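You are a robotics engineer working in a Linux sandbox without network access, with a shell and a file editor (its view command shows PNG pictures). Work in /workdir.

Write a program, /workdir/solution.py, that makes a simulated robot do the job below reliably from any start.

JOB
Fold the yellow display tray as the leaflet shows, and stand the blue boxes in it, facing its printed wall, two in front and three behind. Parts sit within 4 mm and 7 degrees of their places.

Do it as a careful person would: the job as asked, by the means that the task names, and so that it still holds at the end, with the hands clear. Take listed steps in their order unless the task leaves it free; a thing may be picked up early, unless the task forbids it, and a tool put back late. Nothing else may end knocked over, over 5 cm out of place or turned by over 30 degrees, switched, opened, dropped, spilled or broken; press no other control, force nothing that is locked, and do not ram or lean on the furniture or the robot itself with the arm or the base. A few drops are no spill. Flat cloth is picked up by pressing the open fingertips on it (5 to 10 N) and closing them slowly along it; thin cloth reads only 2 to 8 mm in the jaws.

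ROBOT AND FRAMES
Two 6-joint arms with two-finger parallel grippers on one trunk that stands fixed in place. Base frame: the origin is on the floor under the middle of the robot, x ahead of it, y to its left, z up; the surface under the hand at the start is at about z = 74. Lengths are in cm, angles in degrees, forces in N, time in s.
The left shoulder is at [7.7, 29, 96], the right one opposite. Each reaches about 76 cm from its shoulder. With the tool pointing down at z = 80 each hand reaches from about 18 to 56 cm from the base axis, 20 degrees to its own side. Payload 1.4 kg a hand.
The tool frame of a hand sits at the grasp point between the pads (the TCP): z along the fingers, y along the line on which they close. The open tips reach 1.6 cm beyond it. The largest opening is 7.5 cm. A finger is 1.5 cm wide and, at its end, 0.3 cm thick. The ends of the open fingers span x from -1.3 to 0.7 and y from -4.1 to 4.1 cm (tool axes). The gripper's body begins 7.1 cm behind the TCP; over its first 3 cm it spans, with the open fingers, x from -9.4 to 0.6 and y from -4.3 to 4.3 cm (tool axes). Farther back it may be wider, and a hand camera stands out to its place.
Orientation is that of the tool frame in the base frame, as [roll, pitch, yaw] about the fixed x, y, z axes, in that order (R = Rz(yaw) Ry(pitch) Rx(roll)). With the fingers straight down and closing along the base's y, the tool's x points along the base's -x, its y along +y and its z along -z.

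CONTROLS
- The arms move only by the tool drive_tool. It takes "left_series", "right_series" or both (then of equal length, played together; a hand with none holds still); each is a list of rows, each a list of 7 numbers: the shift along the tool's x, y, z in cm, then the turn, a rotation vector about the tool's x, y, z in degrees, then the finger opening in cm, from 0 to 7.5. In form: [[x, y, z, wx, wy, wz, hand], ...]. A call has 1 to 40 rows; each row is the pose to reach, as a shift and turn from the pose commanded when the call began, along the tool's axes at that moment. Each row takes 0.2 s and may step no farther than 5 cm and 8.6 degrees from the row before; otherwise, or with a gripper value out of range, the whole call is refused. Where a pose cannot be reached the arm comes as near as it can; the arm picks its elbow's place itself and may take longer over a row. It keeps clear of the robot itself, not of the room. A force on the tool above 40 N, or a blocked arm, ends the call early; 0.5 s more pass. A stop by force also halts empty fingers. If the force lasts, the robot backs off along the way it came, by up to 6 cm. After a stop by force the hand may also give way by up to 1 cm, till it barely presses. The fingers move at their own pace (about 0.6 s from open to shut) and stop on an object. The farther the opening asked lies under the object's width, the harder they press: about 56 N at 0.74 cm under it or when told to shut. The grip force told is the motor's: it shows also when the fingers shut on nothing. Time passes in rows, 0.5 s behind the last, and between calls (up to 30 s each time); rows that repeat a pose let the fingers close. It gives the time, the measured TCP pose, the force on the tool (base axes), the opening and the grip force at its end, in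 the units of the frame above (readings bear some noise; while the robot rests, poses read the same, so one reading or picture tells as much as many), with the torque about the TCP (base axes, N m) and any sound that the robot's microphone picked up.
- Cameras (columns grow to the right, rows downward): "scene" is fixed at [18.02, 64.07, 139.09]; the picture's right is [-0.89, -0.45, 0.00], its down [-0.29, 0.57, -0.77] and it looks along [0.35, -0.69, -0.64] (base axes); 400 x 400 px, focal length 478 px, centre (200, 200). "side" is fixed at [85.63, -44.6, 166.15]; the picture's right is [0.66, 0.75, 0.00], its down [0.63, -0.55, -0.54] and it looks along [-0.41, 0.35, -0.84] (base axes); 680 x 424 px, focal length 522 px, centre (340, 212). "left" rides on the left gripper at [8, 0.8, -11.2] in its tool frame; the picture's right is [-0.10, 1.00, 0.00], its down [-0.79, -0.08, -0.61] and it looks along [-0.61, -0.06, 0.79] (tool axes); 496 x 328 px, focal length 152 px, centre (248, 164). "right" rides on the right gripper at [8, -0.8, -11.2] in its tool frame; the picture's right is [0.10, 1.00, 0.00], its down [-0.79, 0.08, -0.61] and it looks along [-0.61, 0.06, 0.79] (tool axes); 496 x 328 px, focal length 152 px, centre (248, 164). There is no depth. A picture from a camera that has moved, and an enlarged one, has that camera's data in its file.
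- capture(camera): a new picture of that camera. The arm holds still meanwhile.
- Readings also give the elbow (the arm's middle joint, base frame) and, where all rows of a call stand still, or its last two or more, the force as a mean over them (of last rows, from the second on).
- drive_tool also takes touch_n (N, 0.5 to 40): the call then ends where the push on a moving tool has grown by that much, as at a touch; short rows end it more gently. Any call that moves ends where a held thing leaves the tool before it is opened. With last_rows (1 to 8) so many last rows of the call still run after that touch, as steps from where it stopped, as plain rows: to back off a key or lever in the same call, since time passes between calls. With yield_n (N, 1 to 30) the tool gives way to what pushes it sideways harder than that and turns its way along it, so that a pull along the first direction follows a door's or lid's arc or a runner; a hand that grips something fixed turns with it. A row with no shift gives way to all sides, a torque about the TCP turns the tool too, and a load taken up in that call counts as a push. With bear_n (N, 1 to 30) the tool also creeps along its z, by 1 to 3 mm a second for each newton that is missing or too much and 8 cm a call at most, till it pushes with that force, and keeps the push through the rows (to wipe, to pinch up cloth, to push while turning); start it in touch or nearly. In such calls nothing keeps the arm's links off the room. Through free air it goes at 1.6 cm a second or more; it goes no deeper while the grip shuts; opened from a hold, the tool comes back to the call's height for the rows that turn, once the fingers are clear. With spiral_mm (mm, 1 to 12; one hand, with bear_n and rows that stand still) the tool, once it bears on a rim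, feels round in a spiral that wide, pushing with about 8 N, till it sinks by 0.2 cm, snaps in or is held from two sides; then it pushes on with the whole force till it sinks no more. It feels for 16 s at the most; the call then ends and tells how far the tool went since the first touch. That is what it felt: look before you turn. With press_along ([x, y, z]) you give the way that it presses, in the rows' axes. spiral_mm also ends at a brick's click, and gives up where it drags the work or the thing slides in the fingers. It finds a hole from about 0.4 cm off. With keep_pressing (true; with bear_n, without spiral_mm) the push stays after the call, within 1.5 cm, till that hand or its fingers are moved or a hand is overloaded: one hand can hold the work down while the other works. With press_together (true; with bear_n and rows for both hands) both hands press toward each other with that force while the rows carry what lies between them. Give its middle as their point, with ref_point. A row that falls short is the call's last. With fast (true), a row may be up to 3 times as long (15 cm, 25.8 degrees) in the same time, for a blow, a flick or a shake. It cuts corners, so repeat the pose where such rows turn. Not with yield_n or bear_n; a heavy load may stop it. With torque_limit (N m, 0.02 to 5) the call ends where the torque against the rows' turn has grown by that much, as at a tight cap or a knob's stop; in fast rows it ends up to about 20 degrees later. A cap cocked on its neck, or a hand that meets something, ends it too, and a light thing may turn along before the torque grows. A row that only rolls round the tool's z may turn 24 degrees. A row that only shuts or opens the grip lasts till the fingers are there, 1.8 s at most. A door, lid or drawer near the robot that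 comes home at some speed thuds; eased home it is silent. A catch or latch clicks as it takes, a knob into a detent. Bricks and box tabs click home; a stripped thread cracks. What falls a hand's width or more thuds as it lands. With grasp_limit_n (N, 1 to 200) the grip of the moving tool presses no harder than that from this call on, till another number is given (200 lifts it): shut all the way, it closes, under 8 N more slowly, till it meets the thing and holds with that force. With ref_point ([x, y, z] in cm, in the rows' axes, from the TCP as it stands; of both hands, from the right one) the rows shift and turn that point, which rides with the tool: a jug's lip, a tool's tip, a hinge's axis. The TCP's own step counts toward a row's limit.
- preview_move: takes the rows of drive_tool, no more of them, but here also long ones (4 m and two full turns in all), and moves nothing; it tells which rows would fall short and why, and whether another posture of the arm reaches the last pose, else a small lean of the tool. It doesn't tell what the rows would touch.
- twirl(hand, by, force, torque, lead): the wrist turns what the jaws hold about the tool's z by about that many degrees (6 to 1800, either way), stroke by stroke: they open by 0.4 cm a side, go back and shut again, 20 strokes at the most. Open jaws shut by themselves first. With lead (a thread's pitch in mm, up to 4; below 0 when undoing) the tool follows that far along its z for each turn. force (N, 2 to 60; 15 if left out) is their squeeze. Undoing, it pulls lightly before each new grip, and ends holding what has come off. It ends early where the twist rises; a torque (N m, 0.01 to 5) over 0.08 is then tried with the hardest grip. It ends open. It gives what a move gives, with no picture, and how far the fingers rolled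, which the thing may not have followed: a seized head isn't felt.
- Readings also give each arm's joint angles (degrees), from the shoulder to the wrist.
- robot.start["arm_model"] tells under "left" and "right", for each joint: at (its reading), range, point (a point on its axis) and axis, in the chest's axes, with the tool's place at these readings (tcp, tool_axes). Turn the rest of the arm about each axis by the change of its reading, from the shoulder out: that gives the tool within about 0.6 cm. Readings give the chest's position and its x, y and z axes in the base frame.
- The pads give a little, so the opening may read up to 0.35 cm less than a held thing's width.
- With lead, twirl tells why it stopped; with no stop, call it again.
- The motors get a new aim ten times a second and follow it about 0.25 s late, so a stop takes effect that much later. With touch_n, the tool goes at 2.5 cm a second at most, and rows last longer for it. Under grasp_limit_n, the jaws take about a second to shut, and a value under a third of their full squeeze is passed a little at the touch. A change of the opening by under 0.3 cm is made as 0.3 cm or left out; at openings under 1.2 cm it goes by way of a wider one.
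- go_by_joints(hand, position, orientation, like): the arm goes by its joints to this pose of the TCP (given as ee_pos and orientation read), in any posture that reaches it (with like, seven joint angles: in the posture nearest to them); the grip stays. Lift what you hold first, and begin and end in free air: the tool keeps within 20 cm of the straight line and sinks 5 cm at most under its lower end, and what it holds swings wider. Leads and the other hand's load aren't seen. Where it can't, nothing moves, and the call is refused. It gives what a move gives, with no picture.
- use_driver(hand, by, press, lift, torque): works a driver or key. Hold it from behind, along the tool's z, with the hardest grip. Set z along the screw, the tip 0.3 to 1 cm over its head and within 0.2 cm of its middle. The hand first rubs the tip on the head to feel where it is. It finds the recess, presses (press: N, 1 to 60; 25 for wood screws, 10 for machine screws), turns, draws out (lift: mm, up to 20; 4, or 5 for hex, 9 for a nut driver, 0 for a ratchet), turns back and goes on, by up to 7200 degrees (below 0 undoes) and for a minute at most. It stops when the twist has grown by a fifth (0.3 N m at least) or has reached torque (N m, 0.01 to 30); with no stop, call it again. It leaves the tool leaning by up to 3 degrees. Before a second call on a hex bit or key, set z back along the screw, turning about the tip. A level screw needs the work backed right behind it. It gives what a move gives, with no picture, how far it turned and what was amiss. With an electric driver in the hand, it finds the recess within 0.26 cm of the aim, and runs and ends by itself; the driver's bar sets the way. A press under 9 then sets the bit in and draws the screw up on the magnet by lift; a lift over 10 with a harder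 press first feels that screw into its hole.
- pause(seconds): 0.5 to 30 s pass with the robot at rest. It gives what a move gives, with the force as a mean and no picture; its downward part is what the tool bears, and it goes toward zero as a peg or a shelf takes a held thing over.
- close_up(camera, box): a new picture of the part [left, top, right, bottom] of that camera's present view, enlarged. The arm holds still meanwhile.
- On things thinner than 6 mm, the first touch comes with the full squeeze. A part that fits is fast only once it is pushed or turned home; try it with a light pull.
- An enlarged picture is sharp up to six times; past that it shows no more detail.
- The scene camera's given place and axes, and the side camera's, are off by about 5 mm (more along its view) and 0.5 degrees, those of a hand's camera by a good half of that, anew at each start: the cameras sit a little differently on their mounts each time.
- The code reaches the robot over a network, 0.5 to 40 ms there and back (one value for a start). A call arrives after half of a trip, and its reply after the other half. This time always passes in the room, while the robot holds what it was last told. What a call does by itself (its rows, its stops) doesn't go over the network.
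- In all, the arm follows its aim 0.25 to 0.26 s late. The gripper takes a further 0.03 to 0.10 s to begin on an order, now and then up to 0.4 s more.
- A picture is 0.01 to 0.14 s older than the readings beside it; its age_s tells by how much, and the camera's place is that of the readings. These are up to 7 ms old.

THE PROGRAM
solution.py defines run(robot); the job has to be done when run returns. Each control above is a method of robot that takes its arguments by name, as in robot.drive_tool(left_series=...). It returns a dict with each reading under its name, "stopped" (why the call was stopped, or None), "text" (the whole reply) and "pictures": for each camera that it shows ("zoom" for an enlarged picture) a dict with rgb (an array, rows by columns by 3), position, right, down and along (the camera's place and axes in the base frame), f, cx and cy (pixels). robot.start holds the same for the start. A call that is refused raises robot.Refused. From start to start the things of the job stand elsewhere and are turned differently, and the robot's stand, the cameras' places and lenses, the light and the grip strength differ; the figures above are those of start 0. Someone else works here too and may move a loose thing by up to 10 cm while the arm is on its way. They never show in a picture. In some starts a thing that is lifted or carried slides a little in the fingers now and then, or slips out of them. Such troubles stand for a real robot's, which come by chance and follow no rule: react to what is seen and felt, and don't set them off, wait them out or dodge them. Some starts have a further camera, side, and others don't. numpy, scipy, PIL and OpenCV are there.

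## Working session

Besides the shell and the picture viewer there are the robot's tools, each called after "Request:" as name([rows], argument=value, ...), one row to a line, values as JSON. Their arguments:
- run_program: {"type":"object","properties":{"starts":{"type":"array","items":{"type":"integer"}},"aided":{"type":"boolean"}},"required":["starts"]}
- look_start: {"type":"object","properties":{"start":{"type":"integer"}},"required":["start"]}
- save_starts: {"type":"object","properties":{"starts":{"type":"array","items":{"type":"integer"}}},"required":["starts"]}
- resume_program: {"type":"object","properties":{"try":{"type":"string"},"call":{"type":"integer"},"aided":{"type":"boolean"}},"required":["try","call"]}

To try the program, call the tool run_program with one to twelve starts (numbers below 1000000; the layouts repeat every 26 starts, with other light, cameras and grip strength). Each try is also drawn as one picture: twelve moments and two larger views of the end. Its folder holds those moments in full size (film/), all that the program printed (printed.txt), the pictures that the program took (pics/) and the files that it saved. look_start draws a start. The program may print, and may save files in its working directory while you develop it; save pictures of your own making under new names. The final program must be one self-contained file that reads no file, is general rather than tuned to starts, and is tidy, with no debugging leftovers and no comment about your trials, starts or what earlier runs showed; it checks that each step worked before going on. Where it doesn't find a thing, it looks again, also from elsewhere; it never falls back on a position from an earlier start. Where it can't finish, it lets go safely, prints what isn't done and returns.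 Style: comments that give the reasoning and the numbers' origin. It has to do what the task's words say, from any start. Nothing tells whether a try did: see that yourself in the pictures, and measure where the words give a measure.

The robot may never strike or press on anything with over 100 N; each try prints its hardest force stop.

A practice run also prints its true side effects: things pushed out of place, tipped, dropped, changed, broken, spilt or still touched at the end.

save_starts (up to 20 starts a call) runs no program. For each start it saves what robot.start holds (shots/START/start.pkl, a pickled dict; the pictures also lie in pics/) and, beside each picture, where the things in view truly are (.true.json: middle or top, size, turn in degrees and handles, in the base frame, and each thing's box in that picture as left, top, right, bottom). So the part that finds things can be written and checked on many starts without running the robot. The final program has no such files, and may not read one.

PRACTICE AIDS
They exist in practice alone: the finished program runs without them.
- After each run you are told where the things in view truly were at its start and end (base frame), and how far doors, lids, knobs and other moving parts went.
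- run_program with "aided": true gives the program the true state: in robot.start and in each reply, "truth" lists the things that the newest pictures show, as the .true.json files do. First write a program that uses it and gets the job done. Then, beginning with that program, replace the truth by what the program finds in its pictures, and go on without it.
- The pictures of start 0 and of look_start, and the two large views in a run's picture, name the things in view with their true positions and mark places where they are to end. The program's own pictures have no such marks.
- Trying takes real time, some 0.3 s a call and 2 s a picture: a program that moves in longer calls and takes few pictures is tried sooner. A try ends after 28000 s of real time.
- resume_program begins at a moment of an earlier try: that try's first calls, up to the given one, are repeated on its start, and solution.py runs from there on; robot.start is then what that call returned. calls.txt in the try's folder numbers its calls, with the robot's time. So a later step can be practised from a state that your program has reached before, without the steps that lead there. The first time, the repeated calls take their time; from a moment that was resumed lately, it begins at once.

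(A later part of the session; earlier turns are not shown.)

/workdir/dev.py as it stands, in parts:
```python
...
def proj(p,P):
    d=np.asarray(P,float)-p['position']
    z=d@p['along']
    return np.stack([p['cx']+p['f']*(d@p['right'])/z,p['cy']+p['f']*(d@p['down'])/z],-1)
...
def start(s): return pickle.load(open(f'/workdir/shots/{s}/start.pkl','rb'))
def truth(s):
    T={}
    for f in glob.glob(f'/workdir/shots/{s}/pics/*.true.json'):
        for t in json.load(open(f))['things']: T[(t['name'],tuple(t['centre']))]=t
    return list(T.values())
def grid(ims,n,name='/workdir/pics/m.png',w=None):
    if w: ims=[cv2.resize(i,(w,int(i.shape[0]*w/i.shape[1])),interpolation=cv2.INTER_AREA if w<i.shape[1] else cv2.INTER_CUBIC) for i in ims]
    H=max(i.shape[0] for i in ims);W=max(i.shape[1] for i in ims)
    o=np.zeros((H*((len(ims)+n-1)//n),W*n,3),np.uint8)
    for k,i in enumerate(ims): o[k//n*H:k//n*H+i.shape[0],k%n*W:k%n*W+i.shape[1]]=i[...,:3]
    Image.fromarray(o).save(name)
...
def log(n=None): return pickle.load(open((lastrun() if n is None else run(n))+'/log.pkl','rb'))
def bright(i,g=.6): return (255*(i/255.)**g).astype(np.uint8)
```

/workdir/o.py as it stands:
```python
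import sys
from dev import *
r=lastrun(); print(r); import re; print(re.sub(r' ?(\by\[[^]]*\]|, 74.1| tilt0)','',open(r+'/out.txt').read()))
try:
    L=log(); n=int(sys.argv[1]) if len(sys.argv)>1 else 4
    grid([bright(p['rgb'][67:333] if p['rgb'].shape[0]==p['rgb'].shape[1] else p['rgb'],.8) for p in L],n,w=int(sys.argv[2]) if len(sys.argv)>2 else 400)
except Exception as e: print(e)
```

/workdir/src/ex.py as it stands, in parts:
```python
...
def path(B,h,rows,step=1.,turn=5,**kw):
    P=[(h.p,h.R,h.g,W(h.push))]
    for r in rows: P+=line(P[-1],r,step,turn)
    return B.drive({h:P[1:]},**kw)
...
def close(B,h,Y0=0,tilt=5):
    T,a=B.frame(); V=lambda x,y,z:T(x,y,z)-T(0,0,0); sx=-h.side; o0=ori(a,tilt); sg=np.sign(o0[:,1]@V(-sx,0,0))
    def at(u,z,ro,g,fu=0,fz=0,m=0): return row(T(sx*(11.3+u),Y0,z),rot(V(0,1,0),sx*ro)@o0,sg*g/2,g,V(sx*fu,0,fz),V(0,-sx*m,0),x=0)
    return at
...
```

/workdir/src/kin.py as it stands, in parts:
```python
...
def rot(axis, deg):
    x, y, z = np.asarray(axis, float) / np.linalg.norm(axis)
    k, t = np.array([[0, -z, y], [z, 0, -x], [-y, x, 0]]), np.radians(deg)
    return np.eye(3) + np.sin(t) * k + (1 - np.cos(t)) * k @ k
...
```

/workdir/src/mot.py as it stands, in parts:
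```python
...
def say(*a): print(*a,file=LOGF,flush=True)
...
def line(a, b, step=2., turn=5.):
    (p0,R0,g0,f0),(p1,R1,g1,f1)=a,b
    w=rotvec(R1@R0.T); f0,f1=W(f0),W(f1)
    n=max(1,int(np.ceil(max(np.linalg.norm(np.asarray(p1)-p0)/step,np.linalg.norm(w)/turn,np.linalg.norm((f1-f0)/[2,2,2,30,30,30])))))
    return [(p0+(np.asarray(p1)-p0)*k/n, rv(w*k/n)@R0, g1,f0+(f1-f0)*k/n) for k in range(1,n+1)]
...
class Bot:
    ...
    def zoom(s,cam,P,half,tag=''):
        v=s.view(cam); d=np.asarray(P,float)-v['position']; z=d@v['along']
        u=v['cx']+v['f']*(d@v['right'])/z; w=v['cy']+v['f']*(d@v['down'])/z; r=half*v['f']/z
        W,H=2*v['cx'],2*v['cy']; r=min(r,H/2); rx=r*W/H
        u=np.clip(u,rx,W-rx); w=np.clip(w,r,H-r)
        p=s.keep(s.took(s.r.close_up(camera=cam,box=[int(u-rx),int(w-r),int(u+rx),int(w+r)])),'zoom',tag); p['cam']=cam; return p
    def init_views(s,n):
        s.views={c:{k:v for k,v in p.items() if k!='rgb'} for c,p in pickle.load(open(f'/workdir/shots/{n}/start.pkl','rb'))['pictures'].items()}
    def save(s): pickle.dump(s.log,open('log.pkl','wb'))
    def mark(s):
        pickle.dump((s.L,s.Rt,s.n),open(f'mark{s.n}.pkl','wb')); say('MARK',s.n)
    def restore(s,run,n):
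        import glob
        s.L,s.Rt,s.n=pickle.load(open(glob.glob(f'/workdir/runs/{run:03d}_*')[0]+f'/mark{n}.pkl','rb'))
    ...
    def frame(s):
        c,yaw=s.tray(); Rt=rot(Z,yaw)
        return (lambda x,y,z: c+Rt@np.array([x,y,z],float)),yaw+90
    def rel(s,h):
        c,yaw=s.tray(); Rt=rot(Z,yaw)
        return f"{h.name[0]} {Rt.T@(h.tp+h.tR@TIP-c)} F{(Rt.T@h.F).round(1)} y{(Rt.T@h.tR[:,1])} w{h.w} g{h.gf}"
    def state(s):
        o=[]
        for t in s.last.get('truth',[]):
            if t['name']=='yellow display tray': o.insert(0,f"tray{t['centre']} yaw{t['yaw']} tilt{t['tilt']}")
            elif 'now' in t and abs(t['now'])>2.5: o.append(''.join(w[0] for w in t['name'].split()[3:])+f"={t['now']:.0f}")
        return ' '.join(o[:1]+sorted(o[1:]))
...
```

Request:
resume_program(try="056_start11", call=235, aided=true)

```text
start 11: the program ran to its end; ended at 481 s after 16 calls; force stops 0; side effects: offer tray is still touched; picture: runs/057_start11/film.png
truly, at the start (base frame, cm): yellow display tray middle [47.2, -6.9, 74.1], turned -91.0 degrees; cistern block box middle [40.4, 20.1, 78.1], turned -107.0 degrees; cistern block box middle [49.7, 25.2, 78.1], turned -81.0 degrees; cistern block box middle [28.3, -24.8, 78.1], turned -69.0 degrees; cistern block box middle [41.0, -40.0, 78.1], turned -106.0 degrees; cistern block box middle [57.0, -37.3, 78.1], turned -111.0 degrees; yellow display tray left front ear middle [38.1, 7.4, 74.1], turned to 0.0 degrees (shut 90.0, open 0.0); yellow display tray left outer wall middle [47.6, 7.1, 74.1], turned to 0.0 degrees (shut 90.0, open 0.0); yellow display tray left wall top middle [47.6, 10.1, 74.1], turned to 0.0 degrees (shut 90.0, open 0.0); yellow display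 tray front wall middle [37.7, -6.7, 74.1], turned to 0.0 degrees (shut 90.0, open 0.0); yellow display tray left inner wall middle [47.7, 13.0, 74.1], turned to 0.0 degrees (shut 90.0, open 0.0); yellow display tray left back ear middle [57.0, 6.9, 74.1], turned to 0.0 degrees (shut 90.0, open 0.0); yellow display tray back wall middle [56.8, -7.1, 74.1], turned to 0.0 degrees (shut 90.0, open 0.0); yellow display tray right front ear middle [37.5, -20.8, 74.1], turned to 0.0 degrees (shut 90.0, open 0.0); yellow display tray right outer wall middle [46.9, -20.9, 74.1], turned to 0.0 degrees (shut 90.0, open 0.0); yellow display tray right wall top middle [46.8, -23.9, 74.1], turned to 0.0 degrees (shut 90.0, open 0.0)
truly, at the end (base frame, cm): yellow display tray middle [38.5, -3.3, 74.1], turned -98.0 degrees; cistern block box middle [57.7, 17.1, 78.1], turned -90.0 degrees; cistern block box middle [50.2, 25.6, 78.1], turned -81.0 degrees; cistern block box middle [51.5, -29.1, 78.1], turned -91.0 degrees; cistern block box middle [59.6, -26.9, 78.1], turned -90.0 degrees; cistern block box middle [57.0, -37.3, 78.1], turned -111.0 degrees; yellow display tray right outer wall middle [36.9, -14.5, 76.8], turned to 89.7 degrees (shut 90.0, open 0.0); yellow display tray right inner wall middle [37.0, -13.8, 77.0], turned to 104.2 degrees (shut 90.0, open 0.0); yellow display tray right wall top middle [37.0, -14.2, 79.5], turned to 74.7 degrees (shut 90.0, open 0.0); yellow display tray right front ear middle [33.0, -13.6, 76.8], turned to 89.6 degrees (shut 90.0, open 0.0); yellow display tray right back ear middle [40.9, -14.7, 76.8], turned to 89.6 degrees (shut 90.0, open 0.0); yellow display tray front wall middle [31.6, -2.3, 76.8], turned to 86.9 degrees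 (shut 90.0, open 0.0); yellow display tray back wall middle [45.5, -4.2, 76.8], turned to 86.9 degrees (shut 90.0, open 0.0); yellow display tray left outer wall middle [40.5, 10.6, 74.2], turned to 0.4 degrees (shut 90.0, open 0.0); yellow display tray left front ear middle [31.7, 11.3, 76.6], turned to -36.4 degrees (shut 90.0, open 0.0); yellow display tray left wall top middle [40.9, 13.6, 74.2], turned to 0.2 degrees (shut 90.0, open 0.0)
truly, parts that move: yellow display tray left front ear turns from 90 (shut) to 0 (open) degrees: 0 at the start, -36.4 to 0 on the way, -36.4 at the end; yellow display tray left outer wall turns from 90 (shut) to 0 (open) degrees: 0 at the start, 0 to 0.5 on the way, 0.4 at the end; yellow display tray left wall top turns from 90 (shut) to 0 (open) degrees: 0 at the start, 0 to 0.2 on the way, 0.2 at the end; yellow display tray front wall turns from 90 (shut) to 0 (open) degrees: 0 at the start, 0 to 90.1 on the way, 86.9 at the end; yellow display tray left inner wall turns from 90 (shut) to 0 (open) degrees: 0 at the start, 0 to 0 on the way, 0 at the end; yellow display tray left back ear turns from 90 (shut) to 0 (open) degrees: 0 at the start, -34.6 to 0 on the way, -34.6 at the end; yellow display tray back wall turns from 90 (shut) to 0 (open) degrees: 0 at the start, 0 to 89.8 on the way, 86.9 at the end; yellow display tray right front ear turns from 90 (shut) to 0 (open) degrees: 0 at the start, 0 to 90.1 on the way, 89.6 at the end
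```

```bash
cd /workdir; python o.py 4 400
```

```text
/workdir/runs/057_start11
(-3.2, 4.2, 18, 4.4, -1, -3) 0.05 r [10.13  0.03  3.65] F[ 1.7 -0.5  2.9] w4.37 g0.4 tray[38.5, -3.2] yaw-98.0 bw=87 fw=87 lfe=-36 rbe=92 rfe=89 riw=46 row=81 rwt=74
(-3.2, 2.2, 0, 3.7, 0, -2) 0.11 r [9.82 0.09 2.3 ] F[-0.2  1.4  0.6] w3.66 g0.6 tray[38.5, -3.2] yaw-98.0 bw=87 fw=87 lfe=-36 rbe=89 rfe=89 riw=52 row=88 rwt=89
(-2.2, 2.2, 2, 2.5, 0, -1) -0.07 r [10.42  0.13  2.14] F[-1.3  1.3  0. ] w2.48 g1.2 tray[38.5, -3.2] yaw-98.0 bw=87 fw=87 lfe=-36 rbe=90 rfe=90 riw=57 row=89 rwt=98
(-1.4, 2.4, 4, 1.6, 0, 0) -0.01 r [10.7   0.14  2.22] F[-3.3  4.  -3.4] w1.78 g15.2 tray[38.5, -3.2] yaw-98.0 bw=87 fw=87 lfe=-36 rbe=90 rfe=90 riw=78 row=89 rwt=86
(-0.85, 2.6, 2, 0.9, 0, 0) 0.02 r [10.86  0.03  2.28] F[ 2.2 -1.8 -1.5] w1.33 g29.7 tray[38.5, -3.2] yaw-98.0 bw=87 fw=87 lfe=-36 rbe=90 rfe=90 riw=97 row=89 rwt=74
(-0.55, 2.6, 0, 0.3, 0, 0) -0.17 r [10.96  0.01  2.34] F[ 1.4 -2.4 -1.3] w0.85 g39.8 tray[38.5, -3.3] yaw-98.0 bw=87 fw=87 lfe=-36 rbe=90 rfe=90 riw=111 row=90 rwt=69
(-0.55, 1.6, -4, 0.3, 0, -12) -0.26 r [11.02  0.02  2.27] F[ 4.9 -3.  15.4] w0.89 g41.1 tray[38.5, -3.3] yaw-98.0 bw=87 fw=87 lfe=-36 rbe=90 rfe=90 riw=108 row=90 rwt=72
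(-2, 1.8, 0, 3.5) -0.35 r [11.31 -0.15  1.52] F[-2.  1. -1.] w3.48 g0.1 tray[38.5, -3.3] yaw-98.0 bw=87 fw=87 lfe=-36 rbe=90 rfe=90 riw=104 row=90 rwt=75
MARK 251
```

```bash
cd /workdir
cat > solution.py <<'E'
import sys; sys.path.insert(0,'/workdir/src')
from ex import *
def run(robot):
    B=Bot(robot); B.init_views(11); B.restore(57,251); L,R=B.L,B.Rt
    at=close(B,R); T,a=B.frame(); ex=T(1,0,0)-T(0,0,0); off=0
    for i,A in enumerate(([(-2,7,0,3.5)],[(-.35,7,0,0)]*3,[(-.35,5.6,0,0)],[(-.35,5.4,0,0,0,-10)],[(-.35,5.4,0,0,0,-20)],[(-.35,5.4,0,0,0,-27)],[(-.35,5.6,0,0),(-.35,10,0,0)],[(8,14,10,0)]*10)):
        r=path(B,R,[at(v[0]+off,*v[1:]) for v in A],grasp_limit_n=40); e=(R.p-R.tp)@ex-off
        B.zoom('scene',T(11,0,3),7); say(A[-1],round(e,2),B.rel(R),B.state(),[k for k in r if not k.startswith(('left','right'))])
    B.mark(); B.save()
E
```

```text
(no output)
```

Request:
resume_program(try="057_start11", call=251, aided=true)

```text
start 11: the program ran to its end; ended at 498 s after 16 calls; force stops 0; side effects: offer tray is still touched; picture: runs/058_start11/film.png
truly, at the start (base frame, cm): yellow display tray middle [47.2, -6.9, 74.1], turned -91.0 degrees; cistern block box middle [40.4, 20.1, 78.1], turned -107.0 degrees; cistern block box middle [49.7, 25.2, 78.1], turned -81.0 degrees; cistern block box middle [28.3, -24.8, 78.1], turned -69.0 degrees; cistern block box middle [41.0, -40.0, 78.1], turned -106.0 degrees; cistern block box middle [57.0, -37.3, 78.1], turned -111.0 degrees; yellow display tray left front ear middle [38.1, 7.4, 74.1], turned to 0.0 degrees (shut 90.0, open 0.0); yellow display tray left outer wall middle [47.6, 7.1, 74.1], turned to 0.0 degrees (shut 90.0, open 0.0); yellow display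 tray left wall top middle [47.6, 10.1, 74.1], turned to 0.0 degrees (shut 90.0, open 0.0); yellow display tray front wall middle [37.7, -6.7, 74.1], turned to 0.0 degrees (shut 90.0, open 0.0); yellow display tray left inner wall middle [47.7, 13.0, 74.1], turned to 0.0 degrees (shut 90.0, open 0.0); yellow display tray left back ear middle [57.0, 6.9, 74.1], turned to 0.0 degrees (shut 90.0, open 0.0); yellow display tray back wall middle [56.8, -7.1, 74.1], turned to 0.0 degrees (shut 90.0, open 0.0); yellow display tray right front ear middle [37.5, -20.8, 74.1], turned to 0.0 degrees (shut 90.0, open 0.0); yellow display tray right outer wall middle [46.9, -20.9, 74.1], turned to 0.0 degrees (shut 90.0, open 0.0); yellow display tray right wall top middle [46.8, -23.9, 74.1], turned to 0.0 degrees (shut 90.0, open 0.0)
truly, at the end (base frame, cm): yellow display tray middle [38.5, -3.3, 74.1], turned -98.0 degrees; cistern block box middle [57.7, 17.1, 78.1], turned -90.0 degrees; cistern block box middle [50.2, 25.6, 78.1], turned -81.0 degrees; cistern block box middle [51.5, -29.1, 78.1], turned -91.0 degrees; cistern block box middle [59.6, -26.9, 78.1], turned -90.0 degrees; cistern block box middle [57.0, -37.3, 78.1], turned -111.0 degrees; yellow display tray front wall middle [31.6, -2.3, 76.8], turned to 88.0 degrees (shut 90.0, open 0.0); yellow display tray back wall middle [45.4, -4.2, 76.8], turned to 88.0 degrees (shut 90.0, open 0.0); yellow display tray left outer wall middle [40.5, 10.6, 74.2], turned to 0.4 degrees (shut 90.0, open 0.0); yellow display tray left front ear middle [31.7, 11.3, 76.6], turned to -36.4 degrees (shut 90.0, open 0.0); yellow display tray left wall top middle [40.9, 13.6, 74.2], turned to 0.3 degrees (shut 90.0, open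 0.0); yellow display tray left back ear middle [49.1, 8.9, 76.6], turned to -34.6 degrees (shut 90.0, open 0.0); yellow display tray right wall top middle [37.0, -14.2, 79.4], turned to 92.6 degrees (shut 90.0, open 0.0); yellow display tray right outer wall middle [36.9, -14.5, 76.8], turned to 89.5 degrees (shut 90.0, open 0.0); yellow display tray left inner wall middle [41.3, 16.3, 75.1], turned to 19.7 degrees (shut 90.0, open 0.0); yellow display tray right inner wall middle [37.0, -13.8, 76.8], turned to 86.7 degrees (shut 90.0, open 0.0)
truly, parts that move: yellow display tray left front ear turns from 90 (shut) to 0 (open) degrees: 0 at the start, -36.4 to 0 on the way, -36.4 at the end; yellow display tray left outer wall turns from 90 (shut) to 0 (open) degrees: 0 at the start, 0 to 0.4 on the way, 0.4 at the end; yellow display tray left wall top turns from 90 (shut) to 0 (open) degrees: 0 at the start, 0 to 0.3 on the way, 0.3 at the end; yellow display tray front wall turns from 90 (shut) to 0 (open) degrees: 0 at the start, 0 to 88 on the way, 88 at the end; yellow display tray left inner wall turns from 90 (shut) to 0 (open) degrees: 0 at the start, 0 to 19.7 on the way, 19.7 at the end; yellow display tray left back ear turns from 90 (shut) to 0 (open) degrees: 0 at the start, -34.6 to 0 on the way, -34.6 at the end; yellow display tray back wall turns from 90 (shut) to 0 (open) degrees: 0 at the start, 0 to 88 on the way, 88 at the end; yellow display tray right front ear turns from 90 (shut) to 0 (open) degrees: 0 at the start, 0 to 90 on the way, 89.6 at the end
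```

```bash
cd /workdir; python o.py 4 400; python -c "
from dev import *
L=log(); grid([bright(L[i]['rgb']) for i in(1,7)],2,w=700)"
```

```text
/workdir/runs/058_start11
(-2, 7, 0, 3.5) 0.0 r [11.05  0.02  6.91] F[ 0.4 -0.4 -1.5] w3.48 g0.0 tray[38.5, -3.3] yaw-98.0 bw=87 fw=87 lfe=-36 rbe=90 rfe=90 riw=104 row=90 rwt=75 ['stopped', 'text', 'time', 'chest position', 'chest axes', 'truth', 'pictures']
(-0.35, 7, 0, 0) -0.02 r [10.98  0.03  6.95] F[ 1.  -0.1 -0.4] w0.37 g0.1 tray[38.5, -3.3] yaw-98.0 bw=87 fw=87 lfe=-36 rbe=90 rfe=90 riw=104 row=90 rwt=75 ['stopped', 'text', 'time', 'chest position', 'chest axes', 'truth', 'pictures']
(-0.35, 5.6, 0, 0) 0.1 r [10.85  0.09  5.73] F[0.2 2.3 3.5] w0.0 g33.1 tray[38.5, -3.3] yaw-98.0 bw=87 fw=87 lfe=-36 rbe=90 rfe=90 riw=100 row=90 rwt=79 ['stopped', 'text', 'time', 'chest position', 'chest axes', 'truth', 'pictures']
TXT heard: click, click
(-0.35, 5.4, 0, 0, 0, -10) 0.01 r [10.94  0.11  5.64] F[ 0.6  0.8 14. ] w0.0 g33.0 tray[38.5, -3.3] yaw-98.0 bw=88 fw=88 lfe=-36 rbe=90 rfe=90 riw=98 row=90 rwt=81 ['stopped', 'text', 'time', 'chest position', 'chest axes', 'heard', 'truth', 'pictures']
(-0.35, 5.4, 0, 0, 0, -20) 0.04 r [10.91  0.08  5.48] F[ 0.8  0.2 22.7] w0.0 g33.1 tray[38.5, -3.3] yaw-98.0 bw=88 fw=88 lfe=-36 rbe=90 rfe=90 riw=88 row=90 rwt=92 ['stopped', 'text', 'time', 'chest position', 'chest axes', 'truth', 'pictures']
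(-0.35, 5.4, 0, 0, 0, -27) -0.15 r [11.11 -0.2   5.13] F[ 0.5  0.9 28.6] w0.0 g32.6 tray[38.5, -3.3] yaw-98.0 bw=88 fw=88 lfe=-36 rbe=90 rfe=90 riw=87 row=90 rwt=94 ['stopped', 'text', 'time', 'chest position', 'chest axes', 'truth', 'pictures']
(-0.35, 10, 0, 0) 0.09 r [10.86  0.05 10.02] F[-0.1 -0.5 -1.4] w0.0 g33.2 tray[38.5, -3.3] yaw-98.0 bw=88 fw=88 lfe=-36 rbe=90 rfe=90 riw=87 row=90 rwt=93 ['stopped', 'text', 'time', 'chest position', 'chest axes', 'truth', 'pictures']
(8, 14, 10, 0) 0.14 r [19.16 -0.08 13.96] F[-1.1  3.1 -0.4] w0.0 g32.9 tray[38.5, -3.3] yaw-98.0 bw=88 fw=88 lbe=-35 lfe=-36 liw=20 riw=87 row=90 rwt=93 ['stopped', 'text', 'time', 'chest position', 'chest axes', 'truth', 'pictures']
MARK 267
```

View /workdir/pics/m.png

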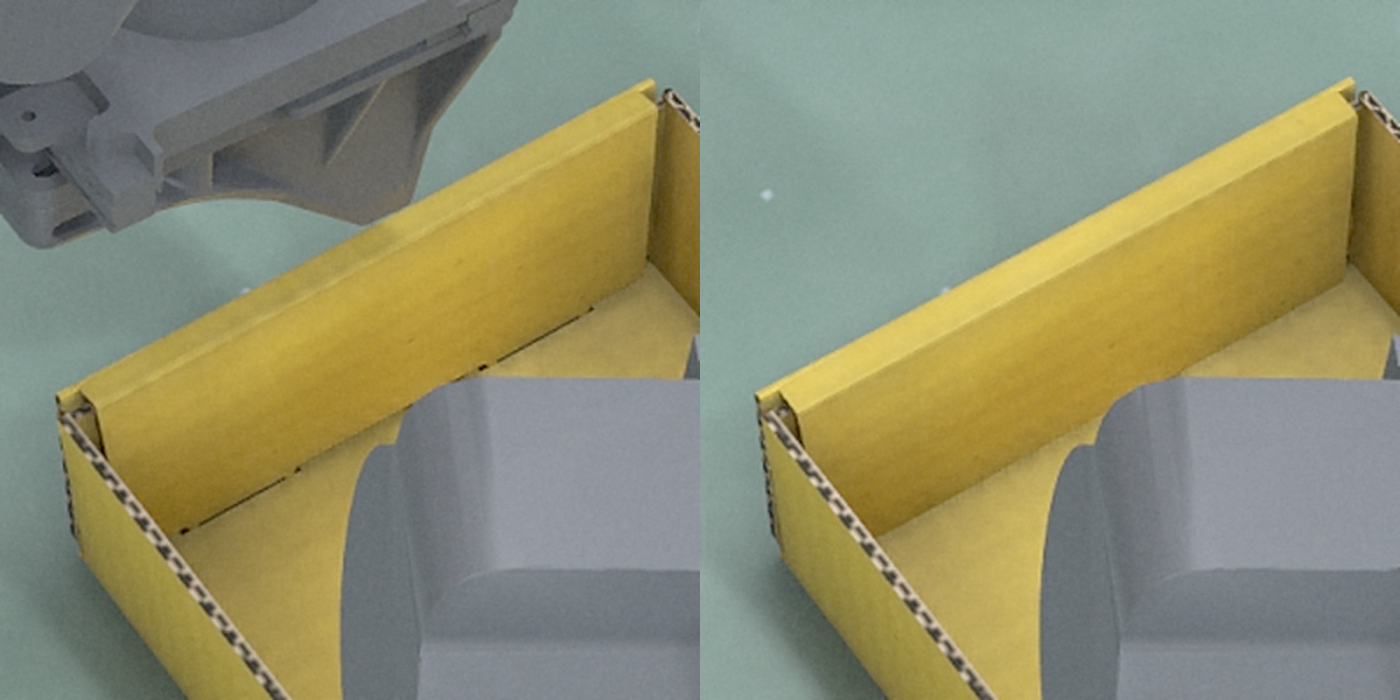

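```bash
cd /workdir
cat > col.py <<'E'
from dev import *
import sys; sys.path.insert(0,'src')
from kin import *
def lc(c): c=np.asarray(c,float)+6; return np.stack([np.log(c[...,0]/c[...,1]),np.log(c[...,2]/c[...,1])],-1)
out=np.full((700,1400,3),255,np.uint8)
rows=[]
for s in range(40):
    st=start(s); T=truth(s); tr=[t for t in T if t['name']=='yellow display tray'][0]; bx=[t for t in T if 'box' in t['name']]
    for cam,p in st['pictures'].items():
        im=cv2.GaussianBlur(p['rgb'].astype(np.float32),(0,0),.7); H,W=im.shape[:2]
        def get(P):
            u=proj(p,P).astype(int); ok=(u[:,0]>=0)&(u[:,0]<W)&(u[:,1]>=0)&(u[:,1]<H)&((P-p['position'])@p['along']>1); return im[u[ok,1],u[ok,0]]
        r=np.random.rand(60,3)*2-1; R=rot(Z,tr['yaw'])
        y=get(tr['centre']+(r*[15,10,0])@R.T); a=np.random.rand(60)*7
        t=get(tr['centre']+np.c_[27*np.cos(a),18*np.sin(a),a*0]@R.T)
        b=np.vstack([get(x['centre']+r[:12]*[1,1,3]) for x in bx]) if cam in('scene','side') else np.zeros((0,3))
        if len(t)<10 or len(y)<10: continue
        m=np.median(lc(t),0); rows.append((s,cam,*m,*np.median(lc(y),0),np.median(t[:,1]),np.median(y[:,0])))
        for c,k in((t,(0,160,0)),(y,(230,160,0)),(b,(0,0,255))):
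            for v in lc(c):
                cv2.circle(out,(int(400+v[0]*200),int(250-v[1]*200)),1,k); cv2.circle(out,(int(1050+(v[0]-m[0])*200),int(250-(v[1]-m[1])*200)),1,k)
for x in(400,1050):
    for k in range(-4,5): cv2.line(out,(x+k*100,0),(x+k*100,700),(0,0,0) if k==0 else (200,200,200)) if abs(k)<4 else 0; cv2.line(out,(0,250+k*100),(1400,250+k*100),(0,0,0) if k==0 else (200,200,200))
Image.fromarray(out).save('pics/c.png')
A=np.array([r[2:] for r in rows]); print(np.percentile(A,[0,5,50,95,100],axis=0).round(2))
grid([start(s)['pictures']['scene']['rgb'] for s in range(0,40,2)],7,w=230)
E
python col.py
```

```text
[[-3.1000e-01 -2.1000e-01 -4.0000e-02 -1.0900e+00  6.5790e+01  1.0728e+02]
 [-2.4000e-01 -1.8000e-01  1.3000e-01 -1.0400e+00  7.3290e+01  1.3809e+02]
 [-2.0000e-01 -1.1000e-01  1.8000e-01 -9.6000e-01  9.5330e+01  1.6806e+02]
 [-1.2000e-01 -4.0000e-02  2.4000e-01 -7.8000e-01  1.2133e+02  2.0731e+02]
 [-0.0000e+00  4.0000e-02  2.7000e-01  3.0000e-02  1.5030e+02  2.3055e+02]]
```

View /workdir/pics/c.png

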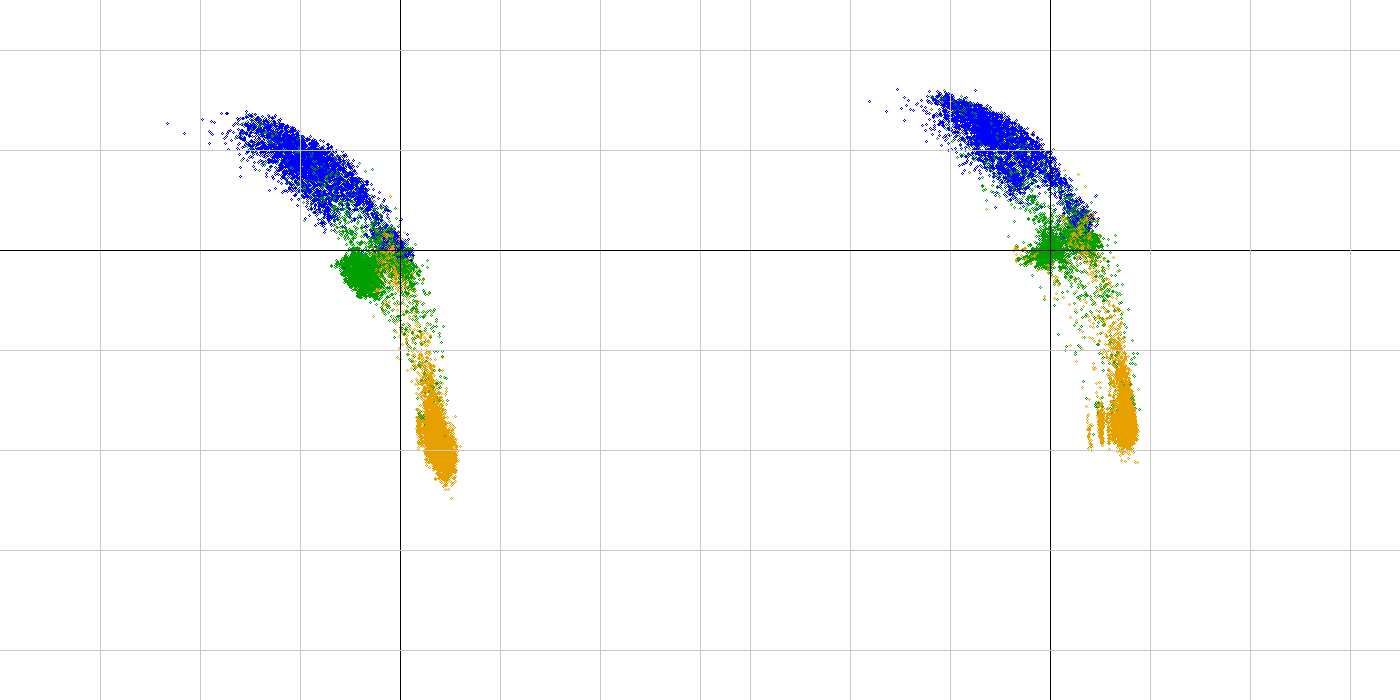

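View /workdir/pics/m.png

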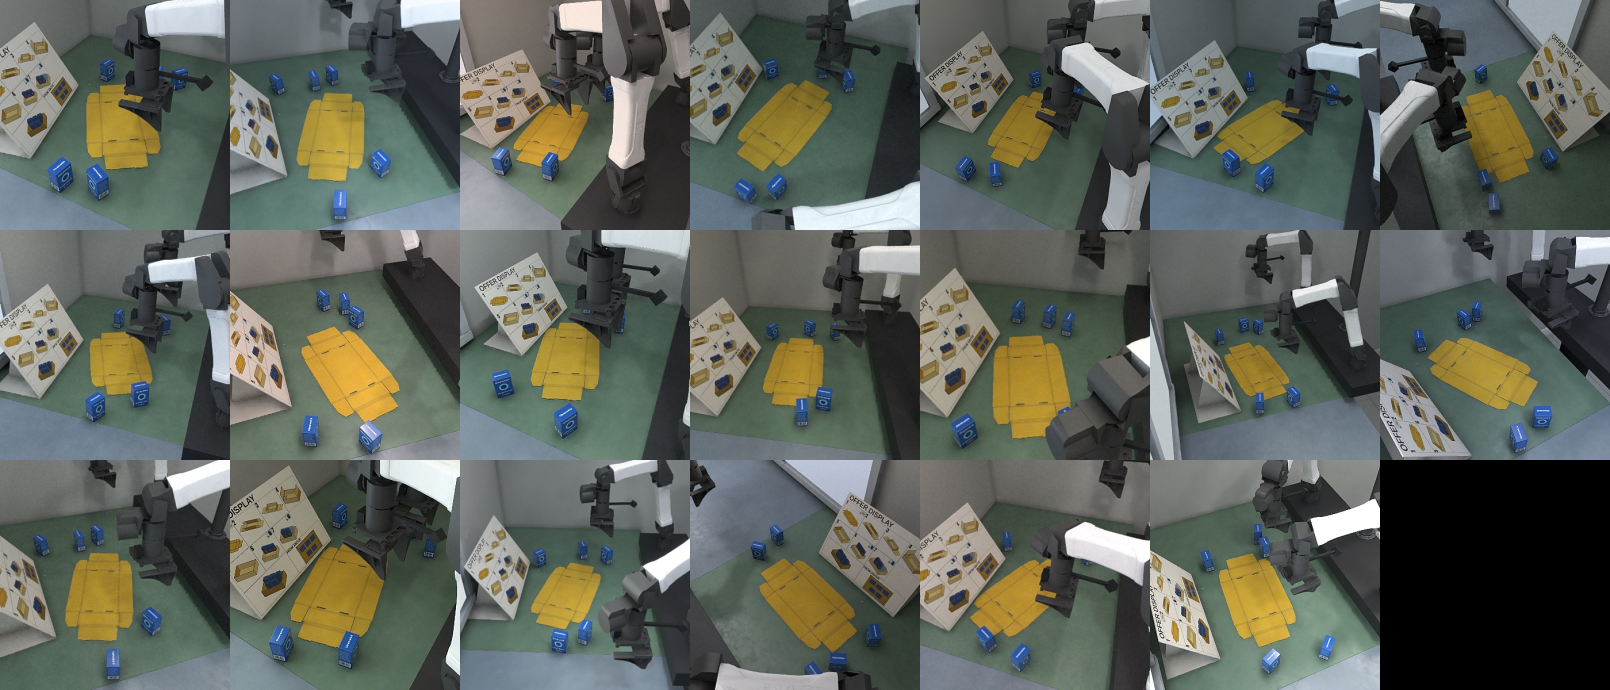

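```bash
cd /workdir; ls; wc -l src/*.py
```

```text
col.py
dev.py
fitcal.py
ls.py
o.py
pics
plan.py
rect.py
runs
shots
solution.py
src
start0
  120 src/ex.py
   67 src/kin.py
  166 src/mot.py
   54 src/vis.py
  407 total
```

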